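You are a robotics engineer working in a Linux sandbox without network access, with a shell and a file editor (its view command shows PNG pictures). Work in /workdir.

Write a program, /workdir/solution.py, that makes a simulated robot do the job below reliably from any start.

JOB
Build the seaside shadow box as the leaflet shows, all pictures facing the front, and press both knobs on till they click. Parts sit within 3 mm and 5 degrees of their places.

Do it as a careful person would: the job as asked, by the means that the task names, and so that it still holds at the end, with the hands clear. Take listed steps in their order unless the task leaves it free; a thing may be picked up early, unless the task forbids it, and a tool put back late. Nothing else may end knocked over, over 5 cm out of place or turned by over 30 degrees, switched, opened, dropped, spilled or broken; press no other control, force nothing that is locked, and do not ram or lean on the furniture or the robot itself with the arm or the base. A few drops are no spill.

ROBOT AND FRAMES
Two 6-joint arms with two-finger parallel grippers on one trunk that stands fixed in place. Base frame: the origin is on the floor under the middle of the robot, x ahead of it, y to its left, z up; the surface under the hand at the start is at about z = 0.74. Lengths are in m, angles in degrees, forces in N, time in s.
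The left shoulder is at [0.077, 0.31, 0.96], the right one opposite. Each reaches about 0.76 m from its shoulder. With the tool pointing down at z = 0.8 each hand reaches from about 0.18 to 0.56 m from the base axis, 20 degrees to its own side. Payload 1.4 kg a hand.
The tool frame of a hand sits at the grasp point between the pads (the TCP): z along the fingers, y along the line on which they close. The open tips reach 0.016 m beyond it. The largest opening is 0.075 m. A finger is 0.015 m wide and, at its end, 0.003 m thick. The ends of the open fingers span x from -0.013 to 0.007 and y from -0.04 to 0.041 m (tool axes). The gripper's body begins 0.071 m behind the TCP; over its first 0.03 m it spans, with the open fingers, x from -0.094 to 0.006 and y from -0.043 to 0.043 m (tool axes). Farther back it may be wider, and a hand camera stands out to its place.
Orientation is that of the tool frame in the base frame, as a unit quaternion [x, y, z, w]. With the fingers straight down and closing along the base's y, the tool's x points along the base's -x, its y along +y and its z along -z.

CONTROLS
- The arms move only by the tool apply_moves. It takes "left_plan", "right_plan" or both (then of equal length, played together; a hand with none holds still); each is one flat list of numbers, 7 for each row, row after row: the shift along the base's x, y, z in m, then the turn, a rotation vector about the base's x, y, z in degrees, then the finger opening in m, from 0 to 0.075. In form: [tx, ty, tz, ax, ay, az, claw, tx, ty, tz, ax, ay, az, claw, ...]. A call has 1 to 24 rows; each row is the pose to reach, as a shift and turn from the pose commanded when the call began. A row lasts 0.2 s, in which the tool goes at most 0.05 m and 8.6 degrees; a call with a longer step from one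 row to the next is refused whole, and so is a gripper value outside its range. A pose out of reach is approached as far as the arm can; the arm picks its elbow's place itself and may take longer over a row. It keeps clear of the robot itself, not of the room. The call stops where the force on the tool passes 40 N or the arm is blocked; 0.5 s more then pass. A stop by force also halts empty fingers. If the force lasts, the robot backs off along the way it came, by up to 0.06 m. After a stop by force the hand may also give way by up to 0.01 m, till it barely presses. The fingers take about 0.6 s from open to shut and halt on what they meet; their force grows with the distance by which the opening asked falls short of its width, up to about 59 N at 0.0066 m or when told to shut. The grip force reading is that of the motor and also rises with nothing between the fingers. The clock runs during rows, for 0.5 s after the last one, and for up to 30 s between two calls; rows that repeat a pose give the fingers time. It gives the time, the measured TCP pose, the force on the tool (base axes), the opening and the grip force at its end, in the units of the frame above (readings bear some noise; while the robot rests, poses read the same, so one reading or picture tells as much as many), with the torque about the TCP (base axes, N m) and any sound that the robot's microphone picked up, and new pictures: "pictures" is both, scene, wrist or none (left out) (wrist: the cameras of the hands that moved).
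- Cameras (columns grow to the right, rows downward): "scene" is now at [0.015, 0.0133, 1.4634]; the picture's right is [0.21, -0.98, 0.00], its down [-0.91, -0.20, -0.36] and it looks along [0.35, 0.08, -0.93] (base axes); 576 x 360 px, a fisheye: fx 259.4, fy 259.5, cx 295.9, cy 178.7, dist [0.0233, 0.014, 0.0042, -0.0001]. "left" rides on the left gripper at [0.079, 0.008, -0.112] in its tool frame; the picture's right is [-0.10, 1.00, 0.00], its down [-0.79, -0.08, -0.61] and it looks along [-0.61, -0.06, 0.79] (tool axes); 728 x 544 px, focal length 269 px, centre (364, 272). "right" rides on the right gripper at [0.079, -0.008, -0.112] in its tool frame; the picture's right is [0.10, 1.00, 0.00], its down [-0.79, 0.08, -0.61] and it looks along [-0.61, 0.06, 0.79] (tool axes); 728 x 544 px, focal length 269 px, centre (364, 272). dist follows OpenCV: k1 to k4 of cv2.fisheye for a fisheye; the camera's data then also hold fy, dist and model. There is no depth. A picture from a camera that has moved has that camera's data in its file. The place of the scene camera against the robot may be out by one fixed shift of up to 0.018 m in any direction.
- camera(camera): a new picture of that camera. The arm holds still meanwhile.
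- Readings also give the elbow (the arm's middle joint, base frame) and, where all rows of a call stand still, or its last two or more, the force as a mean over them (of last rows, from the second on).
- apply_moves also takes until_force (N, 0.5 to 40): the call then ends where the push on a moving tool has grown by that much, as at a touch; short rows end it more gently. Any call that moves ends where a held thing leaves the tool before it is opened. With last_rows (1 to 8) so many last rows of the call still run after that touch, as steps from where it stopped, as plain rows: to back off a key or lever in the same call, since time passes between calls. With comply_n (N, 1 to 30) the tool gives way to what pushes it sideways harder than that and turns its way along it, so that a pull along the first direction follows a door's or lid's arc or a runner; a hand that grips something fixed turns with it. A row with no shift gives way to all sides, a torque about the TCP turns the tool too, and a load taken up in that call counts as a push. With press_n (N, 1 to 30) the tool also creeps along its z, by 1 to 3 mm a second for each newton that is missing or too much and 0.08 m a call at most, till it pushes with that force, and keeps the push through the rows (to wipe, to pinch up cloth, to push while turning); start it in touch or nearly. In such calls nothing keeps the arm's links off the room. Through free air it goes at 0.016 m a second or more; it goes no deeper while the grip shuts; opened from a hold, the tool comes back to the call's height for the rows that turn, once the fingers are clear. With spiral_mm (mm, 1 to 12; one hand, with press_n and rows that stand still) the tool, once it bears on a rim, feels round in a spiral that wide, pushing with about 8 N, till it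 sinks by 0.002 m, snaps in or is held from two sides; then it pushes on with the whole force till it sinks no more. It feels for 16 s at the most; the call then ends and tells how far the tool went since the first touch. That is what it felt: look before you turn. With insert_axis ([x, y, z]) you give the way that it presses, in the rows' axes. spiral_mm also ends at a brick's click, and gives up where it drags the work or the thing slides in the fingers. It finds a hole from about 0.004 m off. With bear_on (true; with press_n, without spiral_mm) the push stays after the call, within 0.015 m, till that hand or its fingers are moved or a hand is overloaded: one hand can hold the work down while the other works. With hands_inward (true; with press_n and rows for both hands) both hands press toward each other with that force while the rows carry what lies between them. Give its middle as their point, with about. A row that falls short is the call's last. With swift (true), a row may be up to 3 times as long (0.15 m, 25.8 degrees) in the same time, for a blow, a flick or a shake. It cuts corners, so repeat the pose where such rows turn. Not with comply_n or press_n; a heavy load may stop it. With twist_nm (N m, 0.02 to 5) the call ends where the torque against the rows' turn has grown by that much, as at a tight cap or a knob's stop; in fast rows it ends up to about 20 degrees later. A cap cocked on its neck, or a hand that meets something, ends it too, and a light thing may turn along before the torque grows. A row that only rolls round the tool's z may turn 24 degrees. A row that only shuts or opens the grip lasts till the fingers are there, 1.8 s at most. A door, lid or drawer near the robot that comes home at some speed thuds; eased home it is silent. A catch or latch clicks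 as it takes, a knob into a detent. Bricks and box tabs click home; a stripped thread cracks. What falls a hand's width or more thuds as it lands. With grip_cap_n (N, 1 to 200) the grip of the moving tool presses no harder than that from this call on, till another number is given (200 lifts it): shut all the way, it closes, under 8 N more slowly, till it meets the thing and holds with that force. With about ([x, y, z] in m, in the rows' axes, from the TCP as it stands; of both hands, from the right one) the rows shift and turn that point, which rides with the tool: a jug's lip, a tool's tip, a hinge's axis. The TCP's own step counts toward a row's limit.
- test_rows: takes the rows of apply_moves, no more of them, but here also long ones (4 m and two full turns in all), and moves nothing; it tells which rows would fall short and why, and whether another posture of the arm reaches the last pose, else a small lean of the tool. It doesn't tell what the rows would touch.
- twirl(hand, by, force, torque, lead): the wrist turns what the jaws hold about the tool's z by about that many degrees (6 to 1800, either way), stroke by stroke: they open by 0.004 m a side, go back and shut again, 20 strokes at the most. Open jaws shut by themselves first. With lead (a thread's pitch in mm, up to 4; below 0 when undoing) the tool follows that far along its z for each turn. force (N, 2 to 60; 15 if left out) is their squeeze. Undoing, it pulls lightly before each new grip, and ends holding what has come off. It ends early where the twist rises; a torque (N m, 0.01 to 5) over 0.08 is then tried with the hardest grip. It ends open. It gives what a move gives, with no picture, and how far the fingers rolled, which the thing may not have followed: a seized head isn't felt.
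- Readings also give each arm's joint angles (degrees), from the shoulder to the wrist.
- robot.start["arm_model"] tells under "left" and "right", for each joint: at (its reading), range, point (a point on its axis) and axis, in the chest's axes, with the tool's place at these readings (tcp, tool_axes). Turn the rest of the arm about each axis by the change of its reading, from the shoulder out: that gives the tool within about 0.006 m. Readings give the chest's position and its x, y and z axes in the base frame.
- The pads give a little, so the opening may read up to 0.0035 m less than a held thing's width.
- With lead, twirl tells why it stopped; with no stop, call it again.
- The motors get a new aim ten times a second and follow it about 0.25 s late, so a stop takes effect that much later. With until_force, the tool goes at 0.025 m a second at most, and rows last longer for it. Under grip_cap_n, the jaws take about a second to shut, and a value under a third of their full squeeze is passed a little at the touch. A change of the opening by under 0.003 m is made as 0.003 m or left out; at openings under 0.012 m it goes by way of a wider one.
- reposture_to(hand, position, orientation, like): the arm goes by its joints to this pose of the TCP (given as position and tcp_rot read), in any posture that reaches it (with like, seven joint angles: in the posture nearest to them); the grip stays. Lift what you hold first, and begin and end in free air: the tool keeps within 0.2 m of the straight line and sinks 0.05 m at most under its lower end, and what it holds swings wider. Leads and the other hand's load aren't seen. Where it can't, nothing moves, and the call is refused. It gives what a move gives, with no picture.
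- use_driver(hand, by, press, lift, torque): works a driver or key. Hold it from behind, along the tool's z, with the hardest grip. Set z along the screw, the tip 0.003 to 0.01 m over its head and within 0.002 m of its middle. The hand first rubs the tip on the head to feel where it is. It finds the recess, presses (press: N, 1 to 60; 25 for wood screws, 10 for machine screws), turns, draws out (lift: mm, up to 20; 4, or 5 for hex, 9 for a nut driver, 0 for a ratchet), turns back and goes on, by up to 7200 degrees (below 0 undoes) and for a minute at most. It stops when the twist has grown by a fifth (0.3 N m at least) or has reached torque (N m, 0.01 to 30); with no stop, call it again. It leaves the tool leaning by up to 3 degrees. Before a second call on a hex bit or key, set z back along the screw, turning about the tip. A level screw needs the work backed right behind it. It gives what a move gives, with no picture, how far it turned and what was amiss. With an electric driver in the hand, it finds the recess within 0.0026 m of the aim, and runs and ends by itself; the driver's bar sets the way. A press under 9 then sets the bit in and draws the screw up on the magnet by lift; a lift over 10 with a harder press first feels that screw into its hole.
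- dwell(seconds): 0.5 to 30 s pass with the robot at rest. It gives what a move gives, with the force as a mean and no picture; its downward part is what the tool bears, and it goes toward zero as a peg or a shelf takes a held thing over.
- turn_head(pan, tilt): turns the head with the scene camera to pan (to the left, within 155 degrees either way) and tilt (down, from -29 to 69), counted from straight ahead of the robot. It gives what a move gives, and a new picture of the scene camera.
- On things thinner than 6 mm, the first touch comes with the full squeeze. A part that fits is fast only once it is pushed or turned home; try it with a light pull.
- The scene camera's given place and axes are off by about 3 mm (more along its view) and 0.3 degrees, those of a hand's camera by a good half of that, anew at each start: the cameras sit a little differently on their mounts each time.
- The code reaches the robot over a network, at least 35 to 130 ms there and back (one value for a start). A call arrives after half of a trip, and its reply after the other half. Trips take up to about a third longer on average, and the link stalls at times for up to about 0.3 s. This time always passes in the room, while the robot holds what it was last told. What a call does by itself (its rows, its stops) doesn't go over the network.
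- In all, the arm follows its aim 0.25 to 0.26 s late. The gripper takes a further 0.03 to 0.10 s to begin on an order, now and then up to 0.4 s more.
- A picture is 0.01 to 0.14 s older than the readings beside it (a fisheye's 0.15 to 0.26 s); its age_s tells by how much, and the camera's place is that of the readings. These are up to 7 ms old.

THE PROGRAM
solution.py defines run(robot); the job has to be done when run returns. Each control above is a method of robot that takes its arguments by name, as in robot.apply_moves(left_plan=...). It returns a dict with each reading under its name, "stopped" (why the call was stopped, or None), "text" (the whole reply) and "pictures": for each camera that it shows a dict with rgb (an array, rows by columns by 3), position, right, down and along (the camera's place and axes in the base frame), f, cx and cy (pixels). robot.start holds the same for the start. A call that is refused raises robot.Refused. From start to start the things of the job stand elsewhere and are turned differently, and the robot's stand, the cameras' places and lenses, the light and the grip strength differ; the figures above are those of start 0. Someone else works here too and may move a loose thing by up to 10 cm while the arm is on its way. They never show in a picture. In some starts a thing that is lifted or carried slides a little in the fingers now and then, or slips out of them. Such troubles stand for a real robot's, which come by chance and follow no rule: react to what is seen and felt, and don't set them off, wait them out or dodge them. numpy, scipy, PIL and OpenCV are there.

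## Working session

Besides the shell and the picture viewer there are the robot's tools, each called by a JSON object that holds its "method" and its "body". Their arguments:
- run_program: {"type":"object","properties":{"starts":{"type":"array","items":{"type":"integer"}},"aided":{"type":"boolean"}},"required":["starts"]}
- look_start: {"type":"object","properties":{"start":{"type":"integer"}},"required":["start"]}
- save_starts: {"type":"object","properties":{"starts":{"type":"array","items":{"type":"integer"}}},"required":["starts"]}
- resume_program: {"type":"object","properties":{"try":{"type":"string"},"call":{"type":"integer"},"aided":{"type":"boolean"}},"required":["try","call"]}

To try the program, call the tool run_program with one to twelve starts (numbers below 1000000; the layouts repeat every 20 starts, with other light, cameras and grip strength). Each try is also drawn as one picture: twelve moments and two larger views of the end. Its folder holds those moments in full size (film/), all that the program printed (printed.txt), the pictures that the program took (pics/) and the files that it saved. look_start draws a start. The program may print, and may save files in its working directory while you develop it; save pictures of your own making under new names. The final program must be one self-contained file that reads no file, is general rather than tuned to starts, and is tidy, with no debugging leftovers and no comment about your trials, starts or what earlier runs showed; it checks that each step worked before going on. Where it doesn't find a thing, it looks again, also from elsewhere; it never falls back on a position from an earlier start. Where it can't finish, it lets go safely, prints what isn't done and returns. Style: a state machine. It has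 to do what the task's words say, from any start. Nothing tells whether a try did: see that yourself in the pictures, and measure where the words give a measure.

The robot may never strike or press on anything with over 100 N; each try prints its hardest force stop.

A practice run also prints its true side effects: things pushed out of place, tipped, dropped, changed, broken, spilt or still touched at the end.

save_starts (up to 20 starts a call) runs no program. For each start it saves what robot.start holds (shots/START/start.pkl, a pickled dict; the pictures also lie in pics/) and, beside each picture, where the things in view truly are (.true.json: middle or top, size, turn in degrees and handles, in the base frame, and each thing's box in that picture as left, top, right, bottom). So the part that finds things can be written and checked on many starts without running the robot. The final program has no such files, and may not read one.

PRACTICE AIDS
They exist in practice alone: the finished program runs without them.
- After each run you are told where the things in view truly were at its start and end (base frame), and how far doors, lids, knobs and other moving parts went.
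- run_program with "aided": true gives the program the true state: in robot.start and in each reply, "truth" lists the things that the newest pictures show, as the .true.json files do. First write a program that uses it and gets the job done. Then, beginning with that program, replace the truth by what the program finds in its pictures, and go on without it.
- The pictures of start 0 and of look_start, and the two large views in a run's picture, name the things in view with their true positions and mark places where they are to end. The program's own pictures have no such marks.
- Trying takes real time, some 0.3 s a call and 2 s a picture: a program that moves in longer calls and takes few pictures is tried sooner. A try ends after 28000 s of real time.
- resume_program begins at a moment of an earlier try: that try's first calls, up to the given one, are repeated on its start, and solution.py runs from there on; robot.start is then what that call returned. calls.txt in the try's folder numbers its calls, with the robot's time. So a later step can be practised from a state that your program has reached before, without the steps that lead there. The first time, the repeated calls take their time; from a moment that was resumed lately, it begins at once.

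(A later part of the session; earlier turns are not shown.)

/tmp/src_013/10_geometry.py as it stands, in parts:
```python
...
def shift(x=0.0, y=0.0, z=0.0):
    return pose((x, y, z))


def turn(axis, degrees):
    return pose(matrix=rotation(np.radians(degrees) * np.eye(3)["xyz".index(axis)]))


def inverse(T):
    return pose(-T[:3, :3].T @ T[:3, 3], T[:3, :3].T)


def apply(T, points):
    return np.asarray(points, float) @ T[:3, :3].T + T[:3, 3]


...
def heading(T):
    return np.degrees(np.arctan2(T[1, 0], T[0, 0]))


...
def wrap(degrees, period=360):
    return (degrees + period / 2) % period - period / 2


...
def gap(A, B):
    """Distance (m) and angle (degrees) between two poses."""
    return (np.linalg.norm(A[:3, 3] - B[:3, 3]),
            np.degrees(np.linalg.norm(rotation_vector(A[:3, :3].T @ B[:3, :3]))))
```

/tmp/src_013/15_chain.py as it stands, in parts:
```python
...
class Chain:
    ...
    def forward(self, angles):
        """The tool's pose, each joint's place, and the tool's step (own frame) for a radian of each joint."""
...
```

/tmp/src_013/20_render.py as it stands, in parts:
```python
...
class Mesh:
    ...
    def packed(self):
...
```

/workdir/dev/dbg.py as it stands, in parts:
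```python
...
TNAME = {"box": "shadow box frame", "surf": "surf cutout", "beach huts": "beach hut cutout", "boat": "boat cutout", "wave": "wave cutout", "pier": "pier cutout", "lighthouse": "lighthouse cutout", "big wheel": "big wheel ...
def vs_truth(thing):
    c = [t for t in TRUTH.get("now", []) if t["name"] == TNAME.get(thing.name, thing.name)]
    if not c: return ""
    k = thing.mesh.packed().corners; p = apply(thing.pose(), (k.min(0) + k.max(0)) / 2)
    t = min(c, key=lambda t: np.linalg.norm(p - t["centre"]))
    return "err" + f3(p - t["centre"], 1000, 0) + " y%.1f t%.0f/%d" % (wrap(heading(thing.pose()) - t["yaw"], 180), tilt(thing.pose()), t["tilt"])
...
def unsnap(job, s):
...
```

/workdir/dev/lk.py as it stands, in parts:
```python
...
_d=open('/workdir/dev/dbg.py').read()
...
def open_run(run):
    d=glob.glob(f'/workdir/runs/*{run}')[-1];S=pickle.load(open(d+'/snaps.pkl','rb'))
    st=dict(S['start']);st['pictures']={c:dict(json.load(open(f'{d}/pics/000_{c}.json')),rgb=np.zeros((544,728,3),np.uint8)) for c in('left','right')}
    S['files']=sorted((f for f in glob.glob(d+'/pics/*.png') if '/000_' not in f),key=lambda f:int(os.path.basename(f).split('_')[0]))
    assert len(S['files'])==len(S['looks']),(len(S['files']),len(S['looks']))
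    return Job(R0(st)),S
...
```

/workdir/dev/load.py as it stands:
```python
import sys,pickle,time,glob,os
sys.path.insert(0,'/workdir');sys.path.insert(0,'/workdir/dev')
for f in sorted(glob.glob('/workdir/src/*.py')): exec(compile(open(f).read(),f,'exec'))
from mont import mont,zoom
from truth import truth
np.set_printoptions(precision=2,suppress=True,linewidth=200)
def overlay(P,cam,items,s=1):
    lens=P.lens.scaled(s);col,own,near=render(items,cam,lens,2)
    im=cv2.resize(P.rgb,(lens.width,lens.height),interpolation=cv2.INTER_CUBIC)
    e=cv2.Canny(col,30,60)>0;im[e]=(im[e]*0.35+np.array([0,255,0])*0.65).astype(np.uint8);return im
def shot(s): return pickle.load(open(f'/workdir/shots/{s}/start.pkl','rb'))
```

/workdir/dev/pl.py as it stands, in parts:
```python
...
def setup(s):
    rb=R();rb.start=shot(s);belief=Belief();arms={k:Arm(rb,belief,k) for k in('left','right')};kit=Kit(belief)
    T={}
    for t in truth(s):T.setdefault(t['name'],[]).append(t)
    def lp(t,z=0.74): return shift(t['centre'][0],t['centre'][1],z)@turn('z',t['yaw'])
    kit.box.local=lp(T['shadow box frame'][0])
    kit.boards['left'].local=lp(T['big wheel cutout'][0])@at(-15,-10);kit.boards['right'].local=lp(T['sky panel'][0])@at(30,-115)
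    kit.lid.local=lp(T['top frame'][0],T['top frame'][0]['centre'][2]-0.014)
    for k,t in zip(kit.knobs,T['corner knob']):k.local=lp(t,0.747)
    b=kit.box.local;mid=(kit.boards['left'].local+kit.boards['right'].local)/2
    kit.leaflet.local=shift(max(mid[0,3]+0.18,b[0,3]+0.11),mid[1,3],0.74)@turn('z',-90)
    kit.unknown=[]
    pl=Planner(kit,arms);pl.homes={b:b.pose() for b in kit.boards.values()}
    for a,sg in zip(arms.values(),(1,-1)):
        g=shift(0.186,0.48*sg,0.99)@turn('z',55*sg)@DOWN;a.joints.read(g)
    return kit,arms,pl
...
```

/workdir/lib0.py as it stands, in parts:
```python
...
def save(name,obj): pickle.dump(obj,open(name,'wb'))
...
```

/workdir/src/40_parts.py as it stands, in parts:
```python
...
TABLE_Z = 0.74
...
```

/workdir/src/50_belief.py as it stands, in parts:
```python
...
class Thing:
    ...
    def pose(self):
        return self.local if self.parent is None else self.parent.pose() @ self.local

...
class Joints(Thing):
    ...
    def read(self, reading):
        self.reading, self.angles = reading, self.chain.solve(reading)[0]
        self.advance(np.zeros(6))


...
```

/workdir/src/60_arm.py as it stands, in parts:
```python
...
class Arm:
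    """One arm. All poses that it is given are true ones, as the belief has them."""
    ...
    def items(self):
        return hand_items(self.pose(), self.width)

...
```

```bash
cd /workdir && python3 dev/lk.py 018_start6 145,152,154 264,170,464,300; awk '$1>=72 && $1<=88' runs/018_start6/log.txt | cut -c1-200; tail -12 runs/018_start6/log.txt | cut -c1-200
```

```text
145 [np.True_, {'count': 83, 'share': 1.0, 'seen': True, 'clear': True, 'missing': False}]
152 [np.True_, {'count': 82, 'share': 0.5607743263244629, 'seen': True, 'clear': True, 'missing': False}]
154 [np.True_, {'count': 80, 'share': 0.6402670741081238, 'seen': True, 'clear': True, 'missing': False}]
  72  143   look#20L cutout board  500:0.85:0.81 d1.7 (0.2 -0.5 -0.4)(-0.1 0.1 0.1) err(1 4 -1) y0.3 t0/0 
  73  144   settle 1 (-1.1 0.3 -2.0)(0.0 -0.2 0.0) -> (1.4 0.7 0.8)(0.1 -0.9 0.1)
  74  146   jaws 3.3 (-0.1 -0.0 -0.1)(-0.0 0.0 0.0) F(-1.6 1.1 0.9) T(-0.01 -0.02 -0.02)
  75  149   glide (0.6 0.3 2.8)(0.3 -0.3 0.0) w3.3 F(1.2 1.1 -1.4) T(-0.03 -0.01 0.03)
  75  149 STATE carry beach huts 
  77  158   reach left (0.376 -0.103 0.893) (-1.1 -1.4 8.3)(-0.8 -0.7 -0.2) q (54 60 34 74 102 54) off (-0.3 0.6 -0.3 4.4 -0.6 -2.6) w3.3
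  78  160   look#21L box  500:0.09:0.63/500:0.93:0.97 d2.9 (-11.1 11.5 -11.3)(2.3 2.0 -0.3) err(1 2 -0) y-0.4 t0/0 
  78  160   reach right (0.429 -0.277 0.872) (0.0 0.0 0.0)(-0.0 0.0 -0.0) q (-6 36 85 62 67 -13) off (0.2 -0.3 -0.1 3.0 2.2 -0.9) w33.7
  79  164   look#22R box  500:0.82:0.84 d0.3 (-0.0 -0.0 0.1)(0.0 0.0 -0.0) err(1 2 -0) y-0.4 t0/0 
  79  164     spot beach huts 500:0.17 d8.1 (0.0 0.0 0.0)(-0.0 0.0 0.0) err(9 -6 16) y0.1 t2/2 => (7.7 -5.3 106.8)(-1.5 -1.4 0.4)
  80  168   reach right (0.436 -0.257 0.854) (0.3 1.3 0.3)(0.4 -0.2 -0.0) q (-4 44 77 68 59 -30) off (0.2 -0.3 -0.1 3.0 2.2 -0.9) w33.7
  81  169   look#23R box  500:0.91:0.79 d1.6 (-1.3 0.6 1.1)(-0.1 -0.1 0.0) err(1 2 -0) y-0.4 t0/0 BAD:wave 63:0.27,right side panel 210:0.33,pane 500:0.40
  81  170     spot beach huts 500:0.19 d6.7 (0.0 0.0 0.0)(0.0 -0.0 0.0) err(9 -6 15) y0.1 t2/1 => (7.7 -5.2 106.8)(-1.5 -1.4 0.4)
  81  170   reach right (0.295 -0.232 0.880) NO WAY
  81  170   reach right (0.283 -0.222 0.883) NO WAY
  82  174   reach right (0.353 -0.263 0.854) (0.6 -1.9 -0.1)(0.1 -0.3 -0.6) q (-11 17 120 40 57 -3) off (0.3 -0.3 -0.2 3.0 2.2 -0.9) w33.7
  83  176   look#24R box  500:0.89:0.88 d2.2 (2.1 -1.1 -0.4)(0.0 -0.1 -0.2) err(1 2 -0) y-0.4 t0/0 BAD:pier 172:0.38,big wheel 26:0.03
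  83  176     spot beach huts 500:0.19 d6.2 (0.0 0.0 0.0)(-0.0 -0.0 0.0) err(10 -6 15) y0.1 t2/1 => (7.7 -5.2 106.8)(-1.5 -1.4 0.4)
  84  182   reach right (0.186 -0.480 0.990) (-0.1 -1.2 0.9)(-0.4 -0.0 0.2) q (-59 -2 104 75 87 -2) off (0.2 -0.3 0.0 2.9 2.2 -1.0) w33.7
  85  184   look#25L box  500:0.10:0.09/500:0.94:0.96 d0.4 (11.0 -12.7 14.8)(-2.3 -1.9 0.0) err(1 2 -0) y-0.4 t0/0 
  85  184     spot beach huts 139:0.73 d5.4 (-0.0 0.1 -0.9)(0.4 0.6 0.1) err(2 3 -1) y0.1 t2/1 => (-0.9 4.1 91.6)(1.4 1.2 0.5)
  85  184 STATE insert beach huts in hand (-1.4 -0.0 0.6)(-0.4 -0.3 -0.0) eyes 1
  86  186   settle 1 (1.0 -4.1 8.0)(-1.4 -1.2 -0.5) -> (-0.1 -1.0 1.6)(0.1 -0.2 0.2)
  87  189   glide (-0.0 0.9 -3.0)(0.2 0.0 0.1) w3.3 F(0.2 1.1 1.6) T(0.04 0.00 0.01)
  88  190   settle 1 (-0.1 1.1 -4.0)(0.2 0.0 0.1) -> (0.6 -1.0 0.3)(-0.2 -0.2 -0.0)
 652 1196    push (26, 0) (2.2 5.2 -10.4)(0.5 -4.9 2.3) F(-0.9 -0.4 25.6) T(-0.19 0.14 -0.07)
 653 1204    push (1,) (0.3 1.4 -0.9)(-1.1 -4.5 2.4) F(-3.1 -2.5 0.3) T(-0.02 -0.01 0.00)
 654 1205    relax (0.3 0.5 -0.1)(-1.4 -4.5 2.4) F(2.6 2.7 1.6) T(0.00 0.06 0.02)
 654 1205 TROUBLE the back knob does not click
 654 1205 STATE recover back knob 
 655 1207   jaws 12.9 (0.1 0.0 -0.0)(0.0 -0.0 -0.0) F(0.1 -0.0 -0.1) T(0.02 -0.01 0.02)
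 656 1210   jaws 16.8 (0.0 0.0 0.0)(-0.0 0.0 -0.0) F(2.6 1.9 2.0) T(0.00 0.07 -0.03)
 656 1210 STATE give_up back knob 
 657 1212   jaws 28.7 (0.4 -0.9 -0.3)(0.3 0.2 0.0) F(3.1 2.6 2.5) T(-0.04 0.07 -0.01)
 658 1214   glide (-1.3 -2.1 1.7)(-0.4 0.0 -0.1) w28.7 F(-1.8 -1.7 -1.3) T(0.03 -0.02 0.00)
 662 1223   reach right (0.186 -0.480 0.990) (1.6 1.5 -1.6)(0.0 -0.8 -0.2) q (-59 -2 104 76 88 -3) off (0.4 0.1 -0.1 3.3 2.2 -0.5) w28.7
 662 1223 END todo ['back knob']
```

View /workdir/v/a.png

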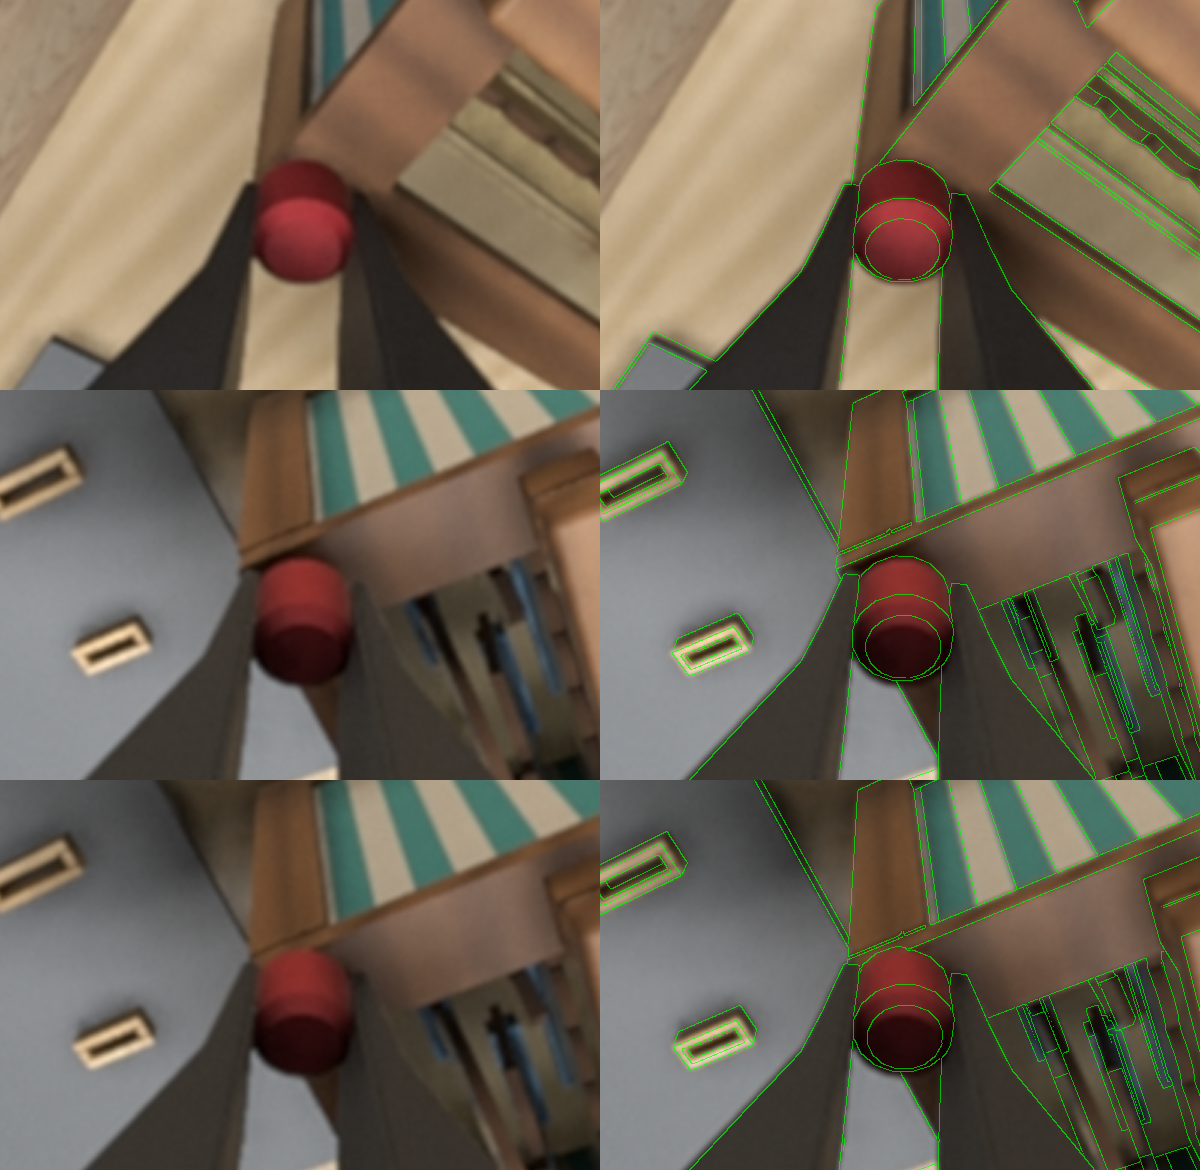

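```bash
cd /workdir && python3 - <<'E'
import sys
sys.argv=['x']
src=open('dev/lk.py').read().split("if __name__")[0]
exec(src)
np.set_printoptions(precision=2,suppress=True,linewidth=200)
job,S=open_run('018_start6')
for n in (21,25,89,90):
    unsnap(job,S['looks'][n]);a=job.arms['left'];print(n,a.joints.angles,a.joints.reading[:3,3]*1000,S['looks'][n]['shot']['left']['age_s'])
for k in (36,37,38,39,40): d=S['drives'][k];print(k,d['side'],d['n'],d['start'],d['goal'],d['end'])
# for every hand look: change of reading since last drive of that arm
import re
for run in ('018_start1','018_start2','018_start4','018_start6'):
    job,S=open_run(run);out=[]
    D=S['drives']
    for a,b in zip(D,D[1:]):
        if a['side']==b['side'] and a['n']>12:
            ch=job.arms[a['side']].chain
            out.append((gap(ch.forward(a['end'])[0],ch.forward(b['start'])[0])[0]*1000,a['end'][2]))
    out=np.array(out);print(run,np.round(out[np.argsort(-out[:,0])[:12]],1).tolist(),np.median(out[:,0]))
E
sed -n '75,79p' runs/018_start6/calls.txt
```

```text
21 [ 53.8   59.89  34.02  73.55 101.66  53.94] [ 368.94 -123.96  891.59] 0.034
25 [ 53.85  59.64  34.54  73.45 101.69  53.94] [ 367.9  -123.33  891.3 ] 0.019
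89 [ 17.66  61.14  38.13  66.6   62.7  -65.2 ] [565.55  96.43 869.73] 0.032
90 [ 17.46  63.61  44.06  63.01  62.29 -65.33] [552.   101.43 820.37] 0.044
36 left 28 [ 38.87  32.11 101.76  32.64  80.04 -45.72] [ 53.85  58.79  34.42  73.34 101.5   53.98] [ 53.74  59.97  33.91  73.64 101.6   53.95]
37 right 8 [ -5.57  36.01  84.74  61.94  66.6  -13.31] [ -4.16  44.27  77.34  67.91  58.73 -29.64] [ -4.22  44.33  77.2   67.94  59.13 -29.62]
38 right 13 [ -4.18  44.09  77.41  67.82  59.23 -29.58] [-11.04  16.35 120.46  39.05  56.64  -2.97] [-10.75  16.83 120.02  39.53  56.65  -3.29]
39 right 20 [-10.75  16.6  120.15  39.46  56.77  -3.17] [-58.52  -1.96 103.87  75.32  87.83  -2.28] [-58.61  -1.9  104.05  75.24  87.42  -2.16]
40 left 1 [ 53.85  59.64  34.54  73.45 101.69  53.94] [ 54.07  57.19  37.46  71.13 101.69  53.68] [ 53.93  56.91  38.39  70.51 101.51  53.4 ]
018_start1 [[2.6, 37.8], [1.9, 75.0], [1.8, 65.6], [1.8, 34.5], [1.8, 101.4], [1.7, 99.0], [1.7, 93.5], [1.6, 39.9], [1.6, 115.7], [1.6, 60.7], [1.5, 72.5], [1.3, 112.7]] 0.7046045272411047
018_start2 [[2.5, 137.5], [1.9, 117.8], [1.9, 80.5], [1.9, 141.5], [1.9, 125.1], [1.8, 101.9], [1.8, 154.4], [1.8, 62.6], [1.8, 117.0], [1.7, 59.7], [1.7, 125.1], [1.6, 39.5]] 1.3816014053353811
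018_start4 [[3.2, 28.1], [1.8, 93.4], [1.7, 92.1], [1.6, 128.4], [1.6, 107.0], [1.5, 66.8], [1.4, 70.8], [1.4, 127.7], [1.4, 82.3], [1.4, 154.9], [1.4, 74.6], [1.4, 54.6]] 1.1310007516465361
018_start6 [[5.5, 38.1], [3.2, 35.0], [1.8, 37.4], [1.2, 52.8], [1.2, 86.0], [1.1, 71.9], [1.1, 126.7], [1.1, 108.4], [1.1, 72.7], [1.0, 101.7], [1.0, 97.5], [0.9, 54.3]] 0.4491663781232184
75 171.9 s apply_moves
76 177.1 s apply_moves
77 179.3 s apply_moves
78 179.3 s camera
79 181.2 s camera
```

```bash
cd /workdir && python3 - <<'E'
import sys
sys.argv=['x']
src=open('dev/lk.py').read().split("if __name__")[0]
exec(src)
np.set_printoptions(precision=2,suppress=True,linewidth=220)
job,S=open_run('018_start6')
D=S['drives']
for k,d in enumerate(D):
    if d['side']=='right' and d['goal'][5]<-105 and abs(d['goal'][0]-37)<3 and k<330: print(k,d['n'],d['free'],'want',d['goal']-d['start'],'miss',d['end']-d['goal'],'lead',d['cmd']-d['goal'],'fr',d['friction'])
E
```

```text
295 36 True want [ 68.48  -3.34 -20.33  23.72  -0.27 -52.73] miss [ 0.01 -0.19  0.47  0.04 -0.52  0.02] lead [ 0.24 -0.66 -0.37  0.45 -0.4  -0.04] fr [0.14 0.68 0.32 0.23 0.28 0.14]
296 1 True want [ 0.71  0.39  0.   -0.84  2.03  0.58] miss [-0.14 -0.26  1.14 -0.52 -0.18 -0.09] lead [ 0.23  0.74 -0.8   0.43  0.25  0.24] fr [0.14 0.66 0.28 0.23 0.24 0.15]
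297 1 True want [ 0.    0.   -0.51  0.   -0.1   0.  ] miss [-0.02 -0.01  0.39 -0.22 -0.02 -0.01] lead [ 0.13  0.16 -1.08  0.78 -0.2   0.12] fr [0.15 0.69 0.28 0.19 0.26 0.16]
298 1 True want [ 0.15  0.03  1.33 -1.5   0.32  0.07] miss [-0.11 -0.2   1.7  -0.76 -0.15 -0.07] lead [ 0.28  0.13 -0.48  0.59  0.32  0.28] fr [0.15 0.69 0.32 0.19 0.26 0.16]
299 1 True want [ 0.    0.   -1.15  0.29 -0.09  0.  ] miss [-0.02 -0.1   1.11 -0.58 -0.1   0.01] lead [ 0.17  0.16 -1.08  0.95 -0.16  0.14] fr [0.16 0.69 0.28 0.15 0.27 0.16]
300 1 True want [ 0.    0.   -0.93  0.45  0.   -0.11] miss [-0.02 -0.03  0.98 -0.38  0.06 -0.05] lead [ 0.17  0.16 -1.12  0.99  0.14 -0.02] fr [0.16 0.69 0.32 0.19 0.26 0.16]
301 1 True want [ 0.    0.   -0.92  0.33  0.    0.  ] miss [ 0.01  0.02  0.86 -0.29  0.    0.01] lead [ 0.17  0.16 -1.16  1.03  0.14  0.16] fr [0.16 0.69 0.36 0.23 0.26 0.16]
302 1 True want [ 0.   -0.37  0.    0.   -0.26 -2.51] miss [ 0.1  -0.61  0.87 -0.35  0.    0.14] lead [ 0.17 -0.53 -0.8   0.8  -0.13  0.  ] fr [0.16 0.69 0.4  0.26 0.26 0.16]
303 1 True want [ 0.    0.79 -0.98  0.    0.    2.35] miss [ 0.07 -0.74  0.99 -0.18  0.02  0.22] lead [ 0.17  0.92 -1.2   0.8   0.14  0.29] fr [0.16 0.65 0.4  0.26 0.26 0.17]
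304 1 True want [ 0.    0.62 -0.71  0.    0.24 -0.58] miss [ 0.01 -0.19  0.62 -0.16 -0.11  0.22] lead [ 0.17  1.08 -1.2   0.8   0.4  -0.1 ] fr [0.16 0.69 0.4  0.26 0.26 0.15]
305 1 True want [ 0.   -0.23  0.    0.    0.29 -2.12] miss [ 0.02 -0.13  0.66 -0.25 -0.03  0.35] lead [ 0.17 -0.25 -0.8   0.8   0.45 -0.19] fr [0.16 0.71 0.4  0.26 0.28 0.17]
306 1 True want [ 0.    1.61 -3.3   2.17  0.    1.34] miss [ 0.06 -0.49  0.72 -0.14  0.05 -0.12] lead [ 0.17  1.18 -1.2   1.06  0.18  0.09] fr [0.16 0.69 0.4  0.26 0.28 0.21]
307 1 True want [ 0.    0.    0.   -0.51  0.    0.59] miss [ 0.01  0.05  0.63 -0.43 -0.03 -0.11] lead [ 0.17  0.61 -0.8   0.53  0.18  0.13] fr [0.16 0.73 0.4  0.27 0.28 0.22]
308 1 False want [ 0.    0.58  0.   -0.54  0.    0.6 ] miss [-0.02 -0.11  0.6  -0.11  0.04 -0.26] lead [ 0.17  1.34 -0.8   0.57  0.18  0.18] fr [0.16 0.73 0.4  0.23 0.28 0.23]
309 1 False want [ 0.    0.76  0.   -0.75  0.    0.  ] miss [ 0.01 -0.73  0.08  0.64  0.    0.01] lead [ 0.17  1.34 -0.8   0.57  0.18 -0.05] fr [0.16 0.73 0.4  0.23 0.28 0.23]
310 1 False want [0. 0. 0. 0. 0. 0.] miss [-0.08 -0.43  0.05 -0.14  0.31 -0.22] lead [ 0.17  0.61 -0.8   0.8   0.18 -0.05] fr [0.16 0.73 0.4  0.23 0.28 0.23]
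311 2 True want [-0.   -0.14 -1.98  2.12  0.   -0.  ] miss [ 0.16 -0.06  1.12 -0.42  0.25  0.26] lead [ 0.17 -0.07 -1.2   1.03  0.18 -0.05] fr [0.16 0.73 0.4  0.23 0.28 0.23]
312 1 True want [-0.3   1.42 -3.48  1.79 -1.03  0.  ] miss [ 0.13 -1.06  2.05 -0.99  0.24 -0.13] lead [ 0.    1.37 -1.2   1.07 -0.1  -0.05] fr [0.16 0.72 0.4  0.27 0.28 0.23]
313 1 True want [ 0.    0.    0.   -0.67  0.    0.12] miss [ 0.04  0.08  0.43 -0.25 -0.02  0.03] lead [ 0.13  0.77 -0.8   0.5   0.1   0.18] fr [0.18 0.76 0.4  0.3  0.3  0.23]
314 1 True want [ 0.    1.01 -2.47  1.88  0.15  0.11] miss [ 0.05 -0.31  1.38 -0.57 -0.02  0.04] lead [ 0.13  1.53 -1.2   1.08  0.41  0.16] fr [0.18 0.76 0.4  0.28 0.3  0.23]
315 1 True want [ 0.    0.   -0.66  0.    0.25 -0.59] miss [ 0.14  0.27 -0.13  0.05 -0.1  -0.16] lead [ 0.13  0.8  -1.2   0.8   0.42 -0.29] fr [0.18 0.79 0.4  0.3  0.3  0.22]
316 1 True want [0.   0.   0.   0.   0.44 0.23] miss [ 0.15 -0.08  0.5  -0.14 -0.05  0.04] lead [ 0.13  0.8  -0.76  0.8   0.45  0.18] fr [0.18 0.79 0.39 0.3  0.31 0.21]
317 1 True want [-0.47 -0.41  0.    0.   -0.62 -1.58] miss [0.25 0.28 0.54 0.02 0.04 0.06] lead [-0.05  0.01 -0.76  0.8  -0.16 -0.24] fr [0.18 0.79 0.39 0.3  0.32 0.2 ]
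318 1 True want [ 0.    0.   -0.91  0.    0.41  1.79] miss [ 0.03 -0.02  1.14 -0.5  -0.01 -0.02] lead [ 0.05  0.72 -1.15  0.8   0.47  0.15] fr [0.2  0.82 0.39 0.3  0.32 0.21]
319 1 True want [ 0.    0.   -0.79  0.    0.    0.9 ] miss [ 0.04  0.08  0.58  0.11 -0.15 -0.25] lead [ 0.05  0.72 -1.2   0.8   0.15  0.16] fr [0.2  0.82 0.4  0.3  0.32 0.21]
320 1 True want [ 0.   -0.49  0.   -0.38  0.32 -0.67] miss [ 0.05 -0.06  0.58 -0.08  0.05 -0.  ] lead [ 0.05 -0.11 -0.8   0.5   0.47 -0.21] fr [0.2  0.82 0.4  0.3  0.32 0.23]
321 1 False want [ 0.    1.16 -1.02  0.    0.    0.83] miss [ 0.09 -0.04  0.57 -0.28 -0.11 -0.02] lead [ 0.05  1.55 -1.2   0.8   0.13  0.26] fr [0.2  0.81 0.4  0.29 0.32 0.23]
322 1 False want [-0.33  0.7   0.   -0.56 -0.44 -0.48] miss [ 0.01 -0.11  0.3  -0.16 -0.18 -0.08] lead [-0.15  1.55 -0.8   0.51 -0.19 -0.21] fr [0.2  0.81 0.4  0.29 0.32 0.23]
323 1 False want [0. 0. 0. 0. 0. 0.] miss [ 0.07  0.03 -0.16  0.22  0.07 -0.05] lead [ 0.05  0.73 -0.8   0.8   0.13  0.03] fr [0.2  0.81 0.4  0.29 0.32 0.23]
324 1 False want [0. 0. 0. 0. 0. 0.] miss [ 0.04 -0.31  0.49 -0.5   0.04 -0.07] lead [ 0.05  0.73 -0.8   0.8   0.13  0.03] fr [0.2  0.81 0.4  0.29 0.32 0.23]
325 1 False want [0. 0. 0. 0. 0. 0.] miss [ 0.   -0.23  0.36 -0.37  0.11 -0.  ] lead [ 0.05  0.73 -0.8   0.8   0.13  0.03] fr [0.2  0.81 0.4  0.29 0.32 0.23]
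326 1 False want [0. 0. 0. 0. 0. 0.] miss [ 0.04 -0.15  0.21 -0.29  0.11 -0.07] lead [ 0.05  0.73 -0.8   0.8   0.13  0.03] fr [0.2  0.81 0.4  0.29 0.32 0.23]
327 1 False want [0. 0. 0. 0. 0. 0.] miss [ 0.    0.04 -0.11  0.08  0.    0.  ] lead [ 0.05  0.73 -0.8   0.8   0.13  0.03] fr [0.2  0.81 0.4  0.29 0.32 0.23]
328 1 False want [0. 0. 0. 0. 0. 0.] miss [ 0.07 -0.11  0.12 -0.09  0.09  0.06] lead [ 0.05  0.73 -0.8   0.8   0.13  0.03] fr [0.2  0.81 0.4  0.29 0.32 0.23]
329 1 False want [0. 0. 0. 0. 0. 0.] miss [0. 0. 0. 0. 0. 0.] lead [ 0.05  0.73 -0.8   0.8   0.13  0.03] fr [0.2  0.81 0.4  0.29 0.32 0.23]
```

```bash
cd /workdir && python3 - <<'E'
import pickle,numpy as np
import matplotlib
E
cat > dev/sag.py <<'E'
import sys
src=open('/workdir/dev/lk.py').read().split("if __name__")[0]
exec(src)
img=np.full((1600,1600,3),255,np.uint8)
for r,run in enumerate(sys.argv[1:]):
    job,S=open_run(run)
    for c,side in enumerate(('left','right')):
        D=[d for d in S['drives'] if d['side']==side and d['free']];ch=job.arms[side].chain
        y0=r*400+200;x0=c*800
        for k in range(-10,11,5): cv2.line(img,(x0,y0-k*15),(x0+790,y0-k*15),(200,200,200),1)
        for i,d in enumerate(D):
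            A,B=ch.forward(d['cmd'])[0],ch.forward(d['end'])[0];e=(B[:3,3]-A[:3,3])*1000
            x=x0+int(i*780/len(D))
            for v,col in zip(e,((255,0,0),(0,160,0),(0,0,255))): cv2.circle(img,(x,int(y0-v*15)),2,col,-1)
            cv2.circle(img,(x,int(y0+190-d['end'][2])),1,(0,0,0),-1)
Image.fromarray(img).save('/workdir/v/a.png')
E
python3 dev/sag.py 018_start1 018_start2 018_start4 018_start6
```

```text
Traceback (most recent call last):
  File "<stdin>", line 2, in <module>
ModuleNotFoundError: No module named 'matplotlib'
```

View /workdir/v/a.png

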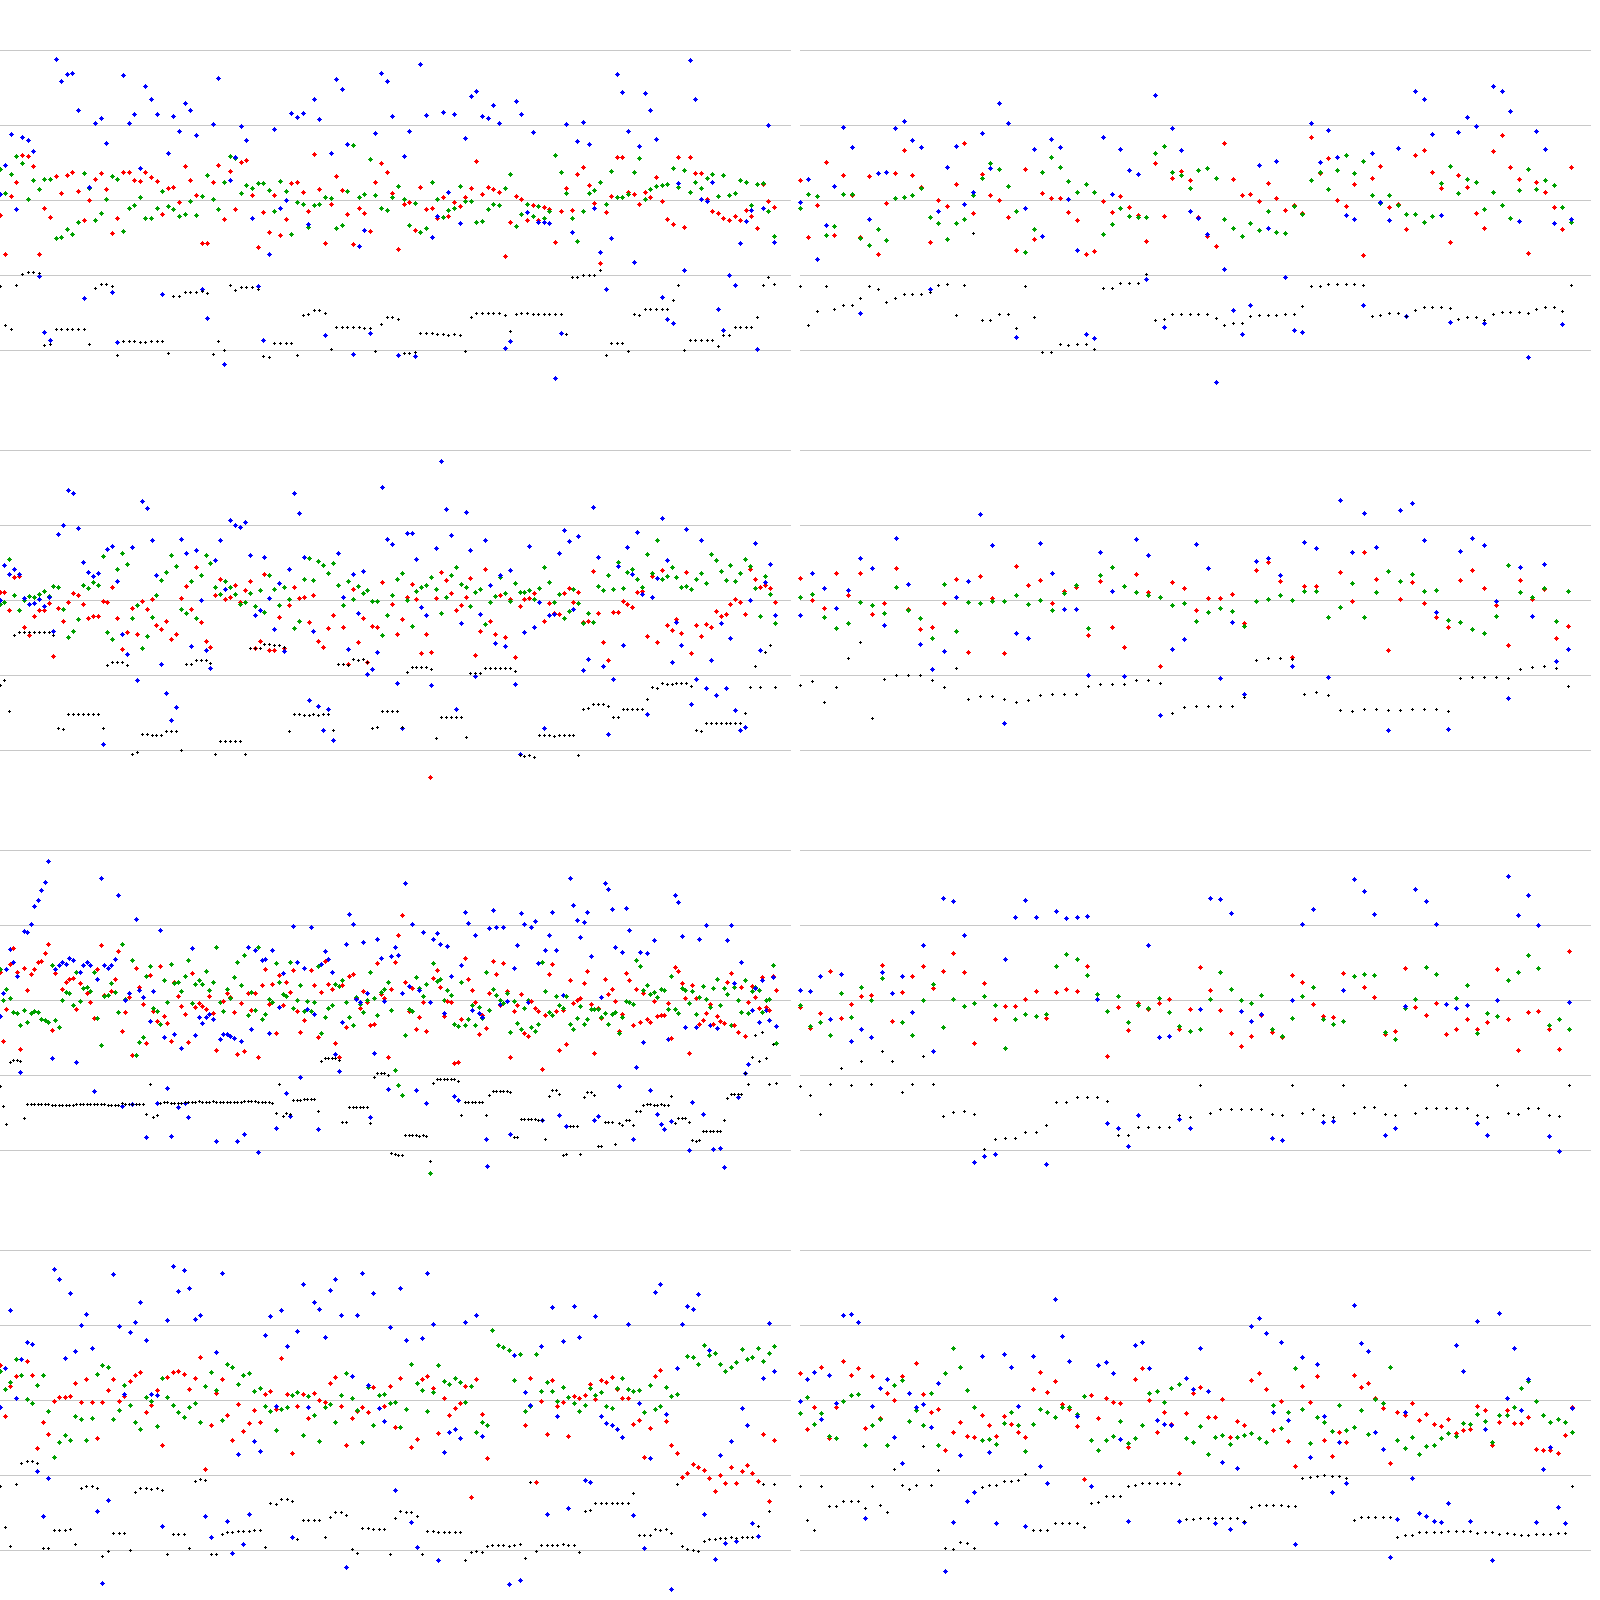

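```bash
cd /workdir && cat > dev/sag2.py <<'E'
import sys
src=open('/workdir/dev/lk.py').read().split("if __name__")[0]
exec(src)
data=[]
for run in sys.argv[1:]:
    job,S=open_run(run)
    for side in ('left','right'):
        ch=job.arms[side].chain;seq=[]
        for d in S['drives']:
            if d['side']==side and d['free']:
                way=np.rint((d['cmd']-d['goal']-d['sag'])/d['friction']).clip(-1,1)
                T,_,J=ch.forward(d['end']);seq.append((way,d['cmd']-d['end'],d['end']-d['start'],T[:3,:3]@J[:3]*np.pi/180*1000,d['n']))
        data.append(seq)
def test(g=0.3,clip=0.4,gf=0.1,boost=0,thr=0.5,lim=0.8,stay=False,keep=0.5):
    E=[]
    for seq in data:
        s,f,drift=np.zeros(6),Arm.FRICTION.copy(),np.zeros(6)
        for way,o,moved,J,n in seq:
            w=np.where((way==0)&(np.abs(moved)>0.3)&stay,np.sign(moved),way)
            pred=s+w*f;short=(o-pred)*np.abs(w)
            if n<=12: E.append(J@((o-s-way*f)*np.abs(way)))
            c=np.clip(short,-clip,clip);drift=keep*drift+np.clip(short,-1,1)
            s=np.clip(s+g*c+boost*(drift-np.clip(drift,-thr,thr))*np.abs(w),-lim,lim);f=np.clip(f+gf*c*w,0.5*Arm.FRICTION,2*Arm.FRICTION)
    E=np.abs(np.array(E));h=np.hypot(E[:,0],E[:,1]);return 'xy %.2f p90 %.2f p98 %.2f | z %.2f p90 %.2f p98 %.2f'%(h.mean(),*np.percentile(h,(90,98)),E[:,2].mean(),*np.percentile(E[:,2],(90,98)))
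for k in [{},dict(lim=3),dict(lim=3,stay=True),dict(lim=3,clip=1),dict(lim=3,clip=1,g=0.45),dict(lim=3,clip=1,g=0.45,stay=True),dict(lim=3,clip=1,g=0.2),dict(lim=3,boost=0.3,thr=0.8),dict(lim=3,boost=0.3,thr=0.8,g=0.2),dict(lim=3,boost=0.3,thr=0.8,stay=True),dict(lim=3,boost=0.3,thr=1,g=0.15,keep=0.6),dict(lim=3,clip=1,gf=0.03),dict(lim=3,clip=1,gf=0.05,g=0.4),dict(lim=3,clip=1,gf=0.05,g=0.4,stay=True)]:
    print(k,test(**k))
E
python3 dev/sag2.py 018_start1 018_start2 018_start4 018_start6
```

```text
{} xy 1.07 p90 1.93 p98 3.74 | z 1.07 p90 2.48 p98 5.04
{'lim': 3} xy 1.04 p90 1.89 p98 3.74 | z 1.06 p90 2.48 p98 4.94
{'lim': 3, 'stay': True} xy 1.05 p90 1.93 p98 3.55 | z 1.09 p90 2.55 p98 4.92
{'lim': 3, 'clip': 1} xy 1.04 p90 1.94 p98 3.79 | z 1.08 p90 2.43 p98 4.95
{'lim': 3, 'clip': 1, 'g': 0.45} xy 1.07 p90 2.10 p98 3.79 | z 1.12 p90 2.51 p98 5.63
{'lim': 3, 'clip': 1, 'g': 0.45, 'stay': True} xy 1.09 p90 2.20 p98 3.76 | z 1.14 p90 2.60 p98 5.20
{'lim': 3, 'clip': 1, 'g': 0.2} xy 1.03 p90 1.89 p98 3.74 | z 1.05 p90 2.45 p98 4.71
{'lim': 3, 'boost': 0.3, 'thr': 0.8} xy 1.06 p90 1.97 p98 4.04 | z 1.09 p90 2.53 p98 5.04
{'lim': 3, 'boost': 0.3, 'thr': 0.8, 'g': 0.2} xy 1.06 p90 1.97 p98 4.10 | z 1.07 p90 2.55 p98 4.80
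{'lim': 3, 'boost': 0.3, 'thr': 0.8, 'stay': True} xy 1.05 p90 2.06 p98 3.77 | z 1.11 p90 2.61 p98 5.11
{'lim': 3, 'boost': 0.3, 'thr': 1, 'g': 0.15, 'keep': 0.6} xy 1.07 p90 2.00 p98 4.14 | z 1.07 p90 2.54 p98 4.95
{'lim': 3, 'clip': 1, 'gf': 0.03} xy 1.07 p90 1.99 p98 3.90 | z 1.17 p90 2.89 p98 5.01
{'lim': 3, 'clip': 1, 'gf': 0.05, 'g': 0.4} xy 1.06 p90 2.06 p98 3.93 | z 1.15 p90 2.68 p98 5.35
{'lim': 3, 'clip': 1, 'gf': 0.05, 'g': 0.4, 'stay': True} xy 1.08 p90 2.16 p98 3.68 | z 1.17 p90 2.79 p98 5.27
```

```bash
cd /workdir && cat > dev/fin.py <<'E'
"""final truth of each part against its seat (aided runs)"""
import sys
src=open('/workdir/dev/lk.py').read().split("if __name__")[0]
exec(src);exec(_d[_d.index('TNAME ='):_d.index('def vs_truth')])
for run in sys.argv[1:]:
    job,S=open_run(run);print('==',run)
    last={}
    for s in S['looks']:
        T={}
        for t in s['truth'] or []: T.setdefault(t['name'],[]).append(t)
        if 'shadow box frame' not in T: continue
        unsnap(job,s);b=T['shadow box frame'][0];B=job.kit.box.pose()
        yaw=heading(B)+wrap(b['yaw']-heading(B),180);Bt=shift(*b['centre'][:2],TABLE_Z)@turn('z',yaw)
        for p in job.kit.parts:
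            if p not in job.todo and TNAME.get(p.name,p.name) in T:
                k=p.mesh.packed().corners;c=apply(p.seat,(k.min(0)+k.max(0))/2)
                e=min(((apply(inverse(Bt),t['centre'])-c)*1000 for t in T[TNAME.get(p.name,p.name)]),key=np.linalg.norm)
                t=min(T[TNAME.get(p.name,p.name)],key=lambda t:np.linalg.norm(apply(inverse(Bt),t['centre'])-c))
                if np.linalg.norm(e)<30: last.setdefault(p.name,[]).append(np.r_[e,t['tilt']])
    for n,v in last.items(): v=np.array(v);print('%-17s'%n,v[-1].round(1),'mean',v.mean(0).round(1),'max tilt',v[:,3].max())
print(t)
E
python3 dev/fin.py 018_start1 018_start2 018_start4 018_start6
```

```text
== 018_start1
surf              [-0.4  0.   1.5  0. ] mean [-0.2  0.1  1.5  0. ] max tilt 0.0
beach huts        [-0.7  0.4  1.5  0. ] mean [-0.4 -0.3  1.5  1.7] max tilt 4.0
boat              [0.3 2.7 1.  5. ] mean [0.1 0.8 1.  2.2] max tilt 5.0
wave              [-0.  0.  1.  0.] mean [-0.   0.1  1.   0. ] max tilt 0.0
pier              [-0.4  2.5  1.5  5. ] mean [-0.2  1.3  1.5  2.9] max tilt 5.0
lighthouse        [0.6 3.9 1.5 5. ] mean [0.6 2.2 1.5 3.2] max tilt 5.0
big wheel         [ 0.4 -2.9  1.5  5. ] mean [ 0.5 -2.3  1.5  3.9] max tilt 5.0
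left side panel   [-0.6  0.6  1.   0. ] mean [-0.6  0.4  1.   0. ] max tilt 0.0
right side panel  [-0.4  0.4  1.   0. ] mean [-0.4  0.4  1.   0. ] max tilt 0.0
sky               [0.  0.6 1.  0. ] mean [0.  0.6 1.  0. ] max tilt 0.0
pane              [-0.   0.4  1.   0. ] mean [-0.   0.4  1.   0. ] max tilt 0.0
top frame         [1.  0.  1.3 0. ] mean [1.  0.1 1.3 0. ] max tilt 0.0
front knob        [0.4 0.1 1.7 0. ] mean [0.4 0.1 1.7 0. ] max tilt 0.0
== 018_start2
surf              [-0.  -0.4  1.5  0. ] mean [0.1 0.  1.5 0. ] max tilt 0.0
beach huts        [-0.3 -0.7  1.5  0. ] mean [-0.3 -0.2  1.5  0. ] max tilt 0.0
boat              [-0.2 -0.1  1.   0. ] mean [ 0.2 -0.   1.   0. ] max tilt 0.0
wave              [ 0.3 -0.   1.   0. ] mean [0.4 0.2 1.  0. ] max tilt 0.0
pier              [-0.1 -0.4  1.5  0. ] mean [-0.   0.   1.5  0. ] max tilt 0.0
lighthouse        [-0.5 -0.3  1.5  0. ] mean [ 0.5 -0.4  1.5  0. ] max tilt 0.0
big wheel         [ 0.3 -3.9  1.5  5. ] mean [ 0.2 -3.7  1.5  4.9] max tilt 5.0
left side panel   [-0.2 -1.3  1.   0. ] mean [-0.  -0.8  1.   0. ] max tilt 0.0
right side panel  [-0.4 -0.6  1.   0. ] mean [-0.3 -0.2  1.   0. ] max tilt 0.0
sky               [-0.5 -0.1  1.   0. ] mean [-0.5 -0.1  1.   0. ] max tilt 0.0
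pane              [0.5 0.1 1.  0. ] mean [0.5 0.1 1.  0. ] max tilt 0.0
top frame         [-1.   0.3  1.3  0. ] mean [-1.   0.3  1.3  0. ] max tilt 0.0
front knob        [ 0.2 -0.5  1.7  0. ] mean [ 0.2 -0.5  1.7  0. ] max tilt 0.0
== 018_start4
surf              [-0.4 -0.1  1.5  0. ] mean [-0.2  0.   1.5  0.4] max tilt 5.0
beach huts        [ 0.3 -0.3  1.5  0. ] mean [ 0.2 -0.1  1.5  0.2] max tilt 2.0
boat              [-0.9  0.9  1.   0. ] mean [-0.4  0.7  1.   1.2] max tilt 5.0
wave              [ 0.3 -0.   1.   0. ] mean [0.4 0.3 1.3 1.2] max tilt 5.0
pier              [-0.2 -0.   1.5  0. ] mean [0.2 0.7 1.5 1.4] max tilt 5.0
lighthouse        [-0.8  0.5  1.5  0. ] mean [-0.2  0.9  1.5  1.5] max tilt 5.0
big wheel         [-0.4  3.5  1.5  5. ] mean [0.1 2.7 1.5 3.9] max tilt 5.0
left side panel   [-0.6 -0.5  1.   0. ] mean [-0.2  0.1  1.   0. ] max tilt 0.0
right side panel  [-0.4  0.8  1.   0. ] mean [-0.4 -0.2  1.   0. ] max tilt 0.0
sky               [-0.5 -0.3  1.   0. ] mean [-0.6 -0.3  1.   0. ] max tilt 0.0
== 018_start6
surf              [-0.6  0.   1.5  0. ] mean [-0.6 -0.1  1.5  0. ] max tilt 0.0
beach huts        [-0.3  0.6  1.5  0. ] mean [-0.3  0.4  1.5  0. ] max tilt 0.0
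boat              [-0.3  0.4  1.   0. ] mean [-0.2  0.   1.   0. ] max tilt 0.0
wave              [0. 0. 1. 0.] mean [-0.4  0.1  1.   0. ] max tilt 0.0
pier              [-0.6  2.6  1.5  5. ] mean [-0.1  2.4  1.5  4.5] max tilt 5.0
lighthouse        [-0.7 -2.8  1.5  5. ] mean [-0.1 -2.7  1.5  4.4] max tilt 5.0
big wheel         [-0.4 -3.   1.5  5. ] mean [-0.  -3.   1.5  4.7] max tilt 5.0
left side panel   [0.4 0.4 1.  0. ] mean [0.2 0.2 1.  0. ] max tilt 0.0
right side panel  [-0.4  1.6  1.   0. ] mean [-0.1  1.2  1.   0. ] max tilt 0.0
sky               [-0.   0.6  1.   0. ] mean [-0.5  0.6  1.   0. ] max tilt 0.0
pane              [0.  0.4 1.  0. ] mean [0.5 0.4 1.  0. ] max tilt 0.0
top frame         [-1.   1.   1.3  0. ] mean [-0.4  1.   1.3  0. ] max tilt 0.0
front knob        [-0.5 -0.1  1.7  0. ] mean [-0.  -0.1  1.7  0. ] max tilt 0.0
{'name': 'corner knob', 'centre': [0.327, -0.139, 0.859], 'size': [0.018, 0.018, 0.017], 'yaw': -54.0, 'tilt': 0, 'foot_top_z': [0.851, 0.868]}
```

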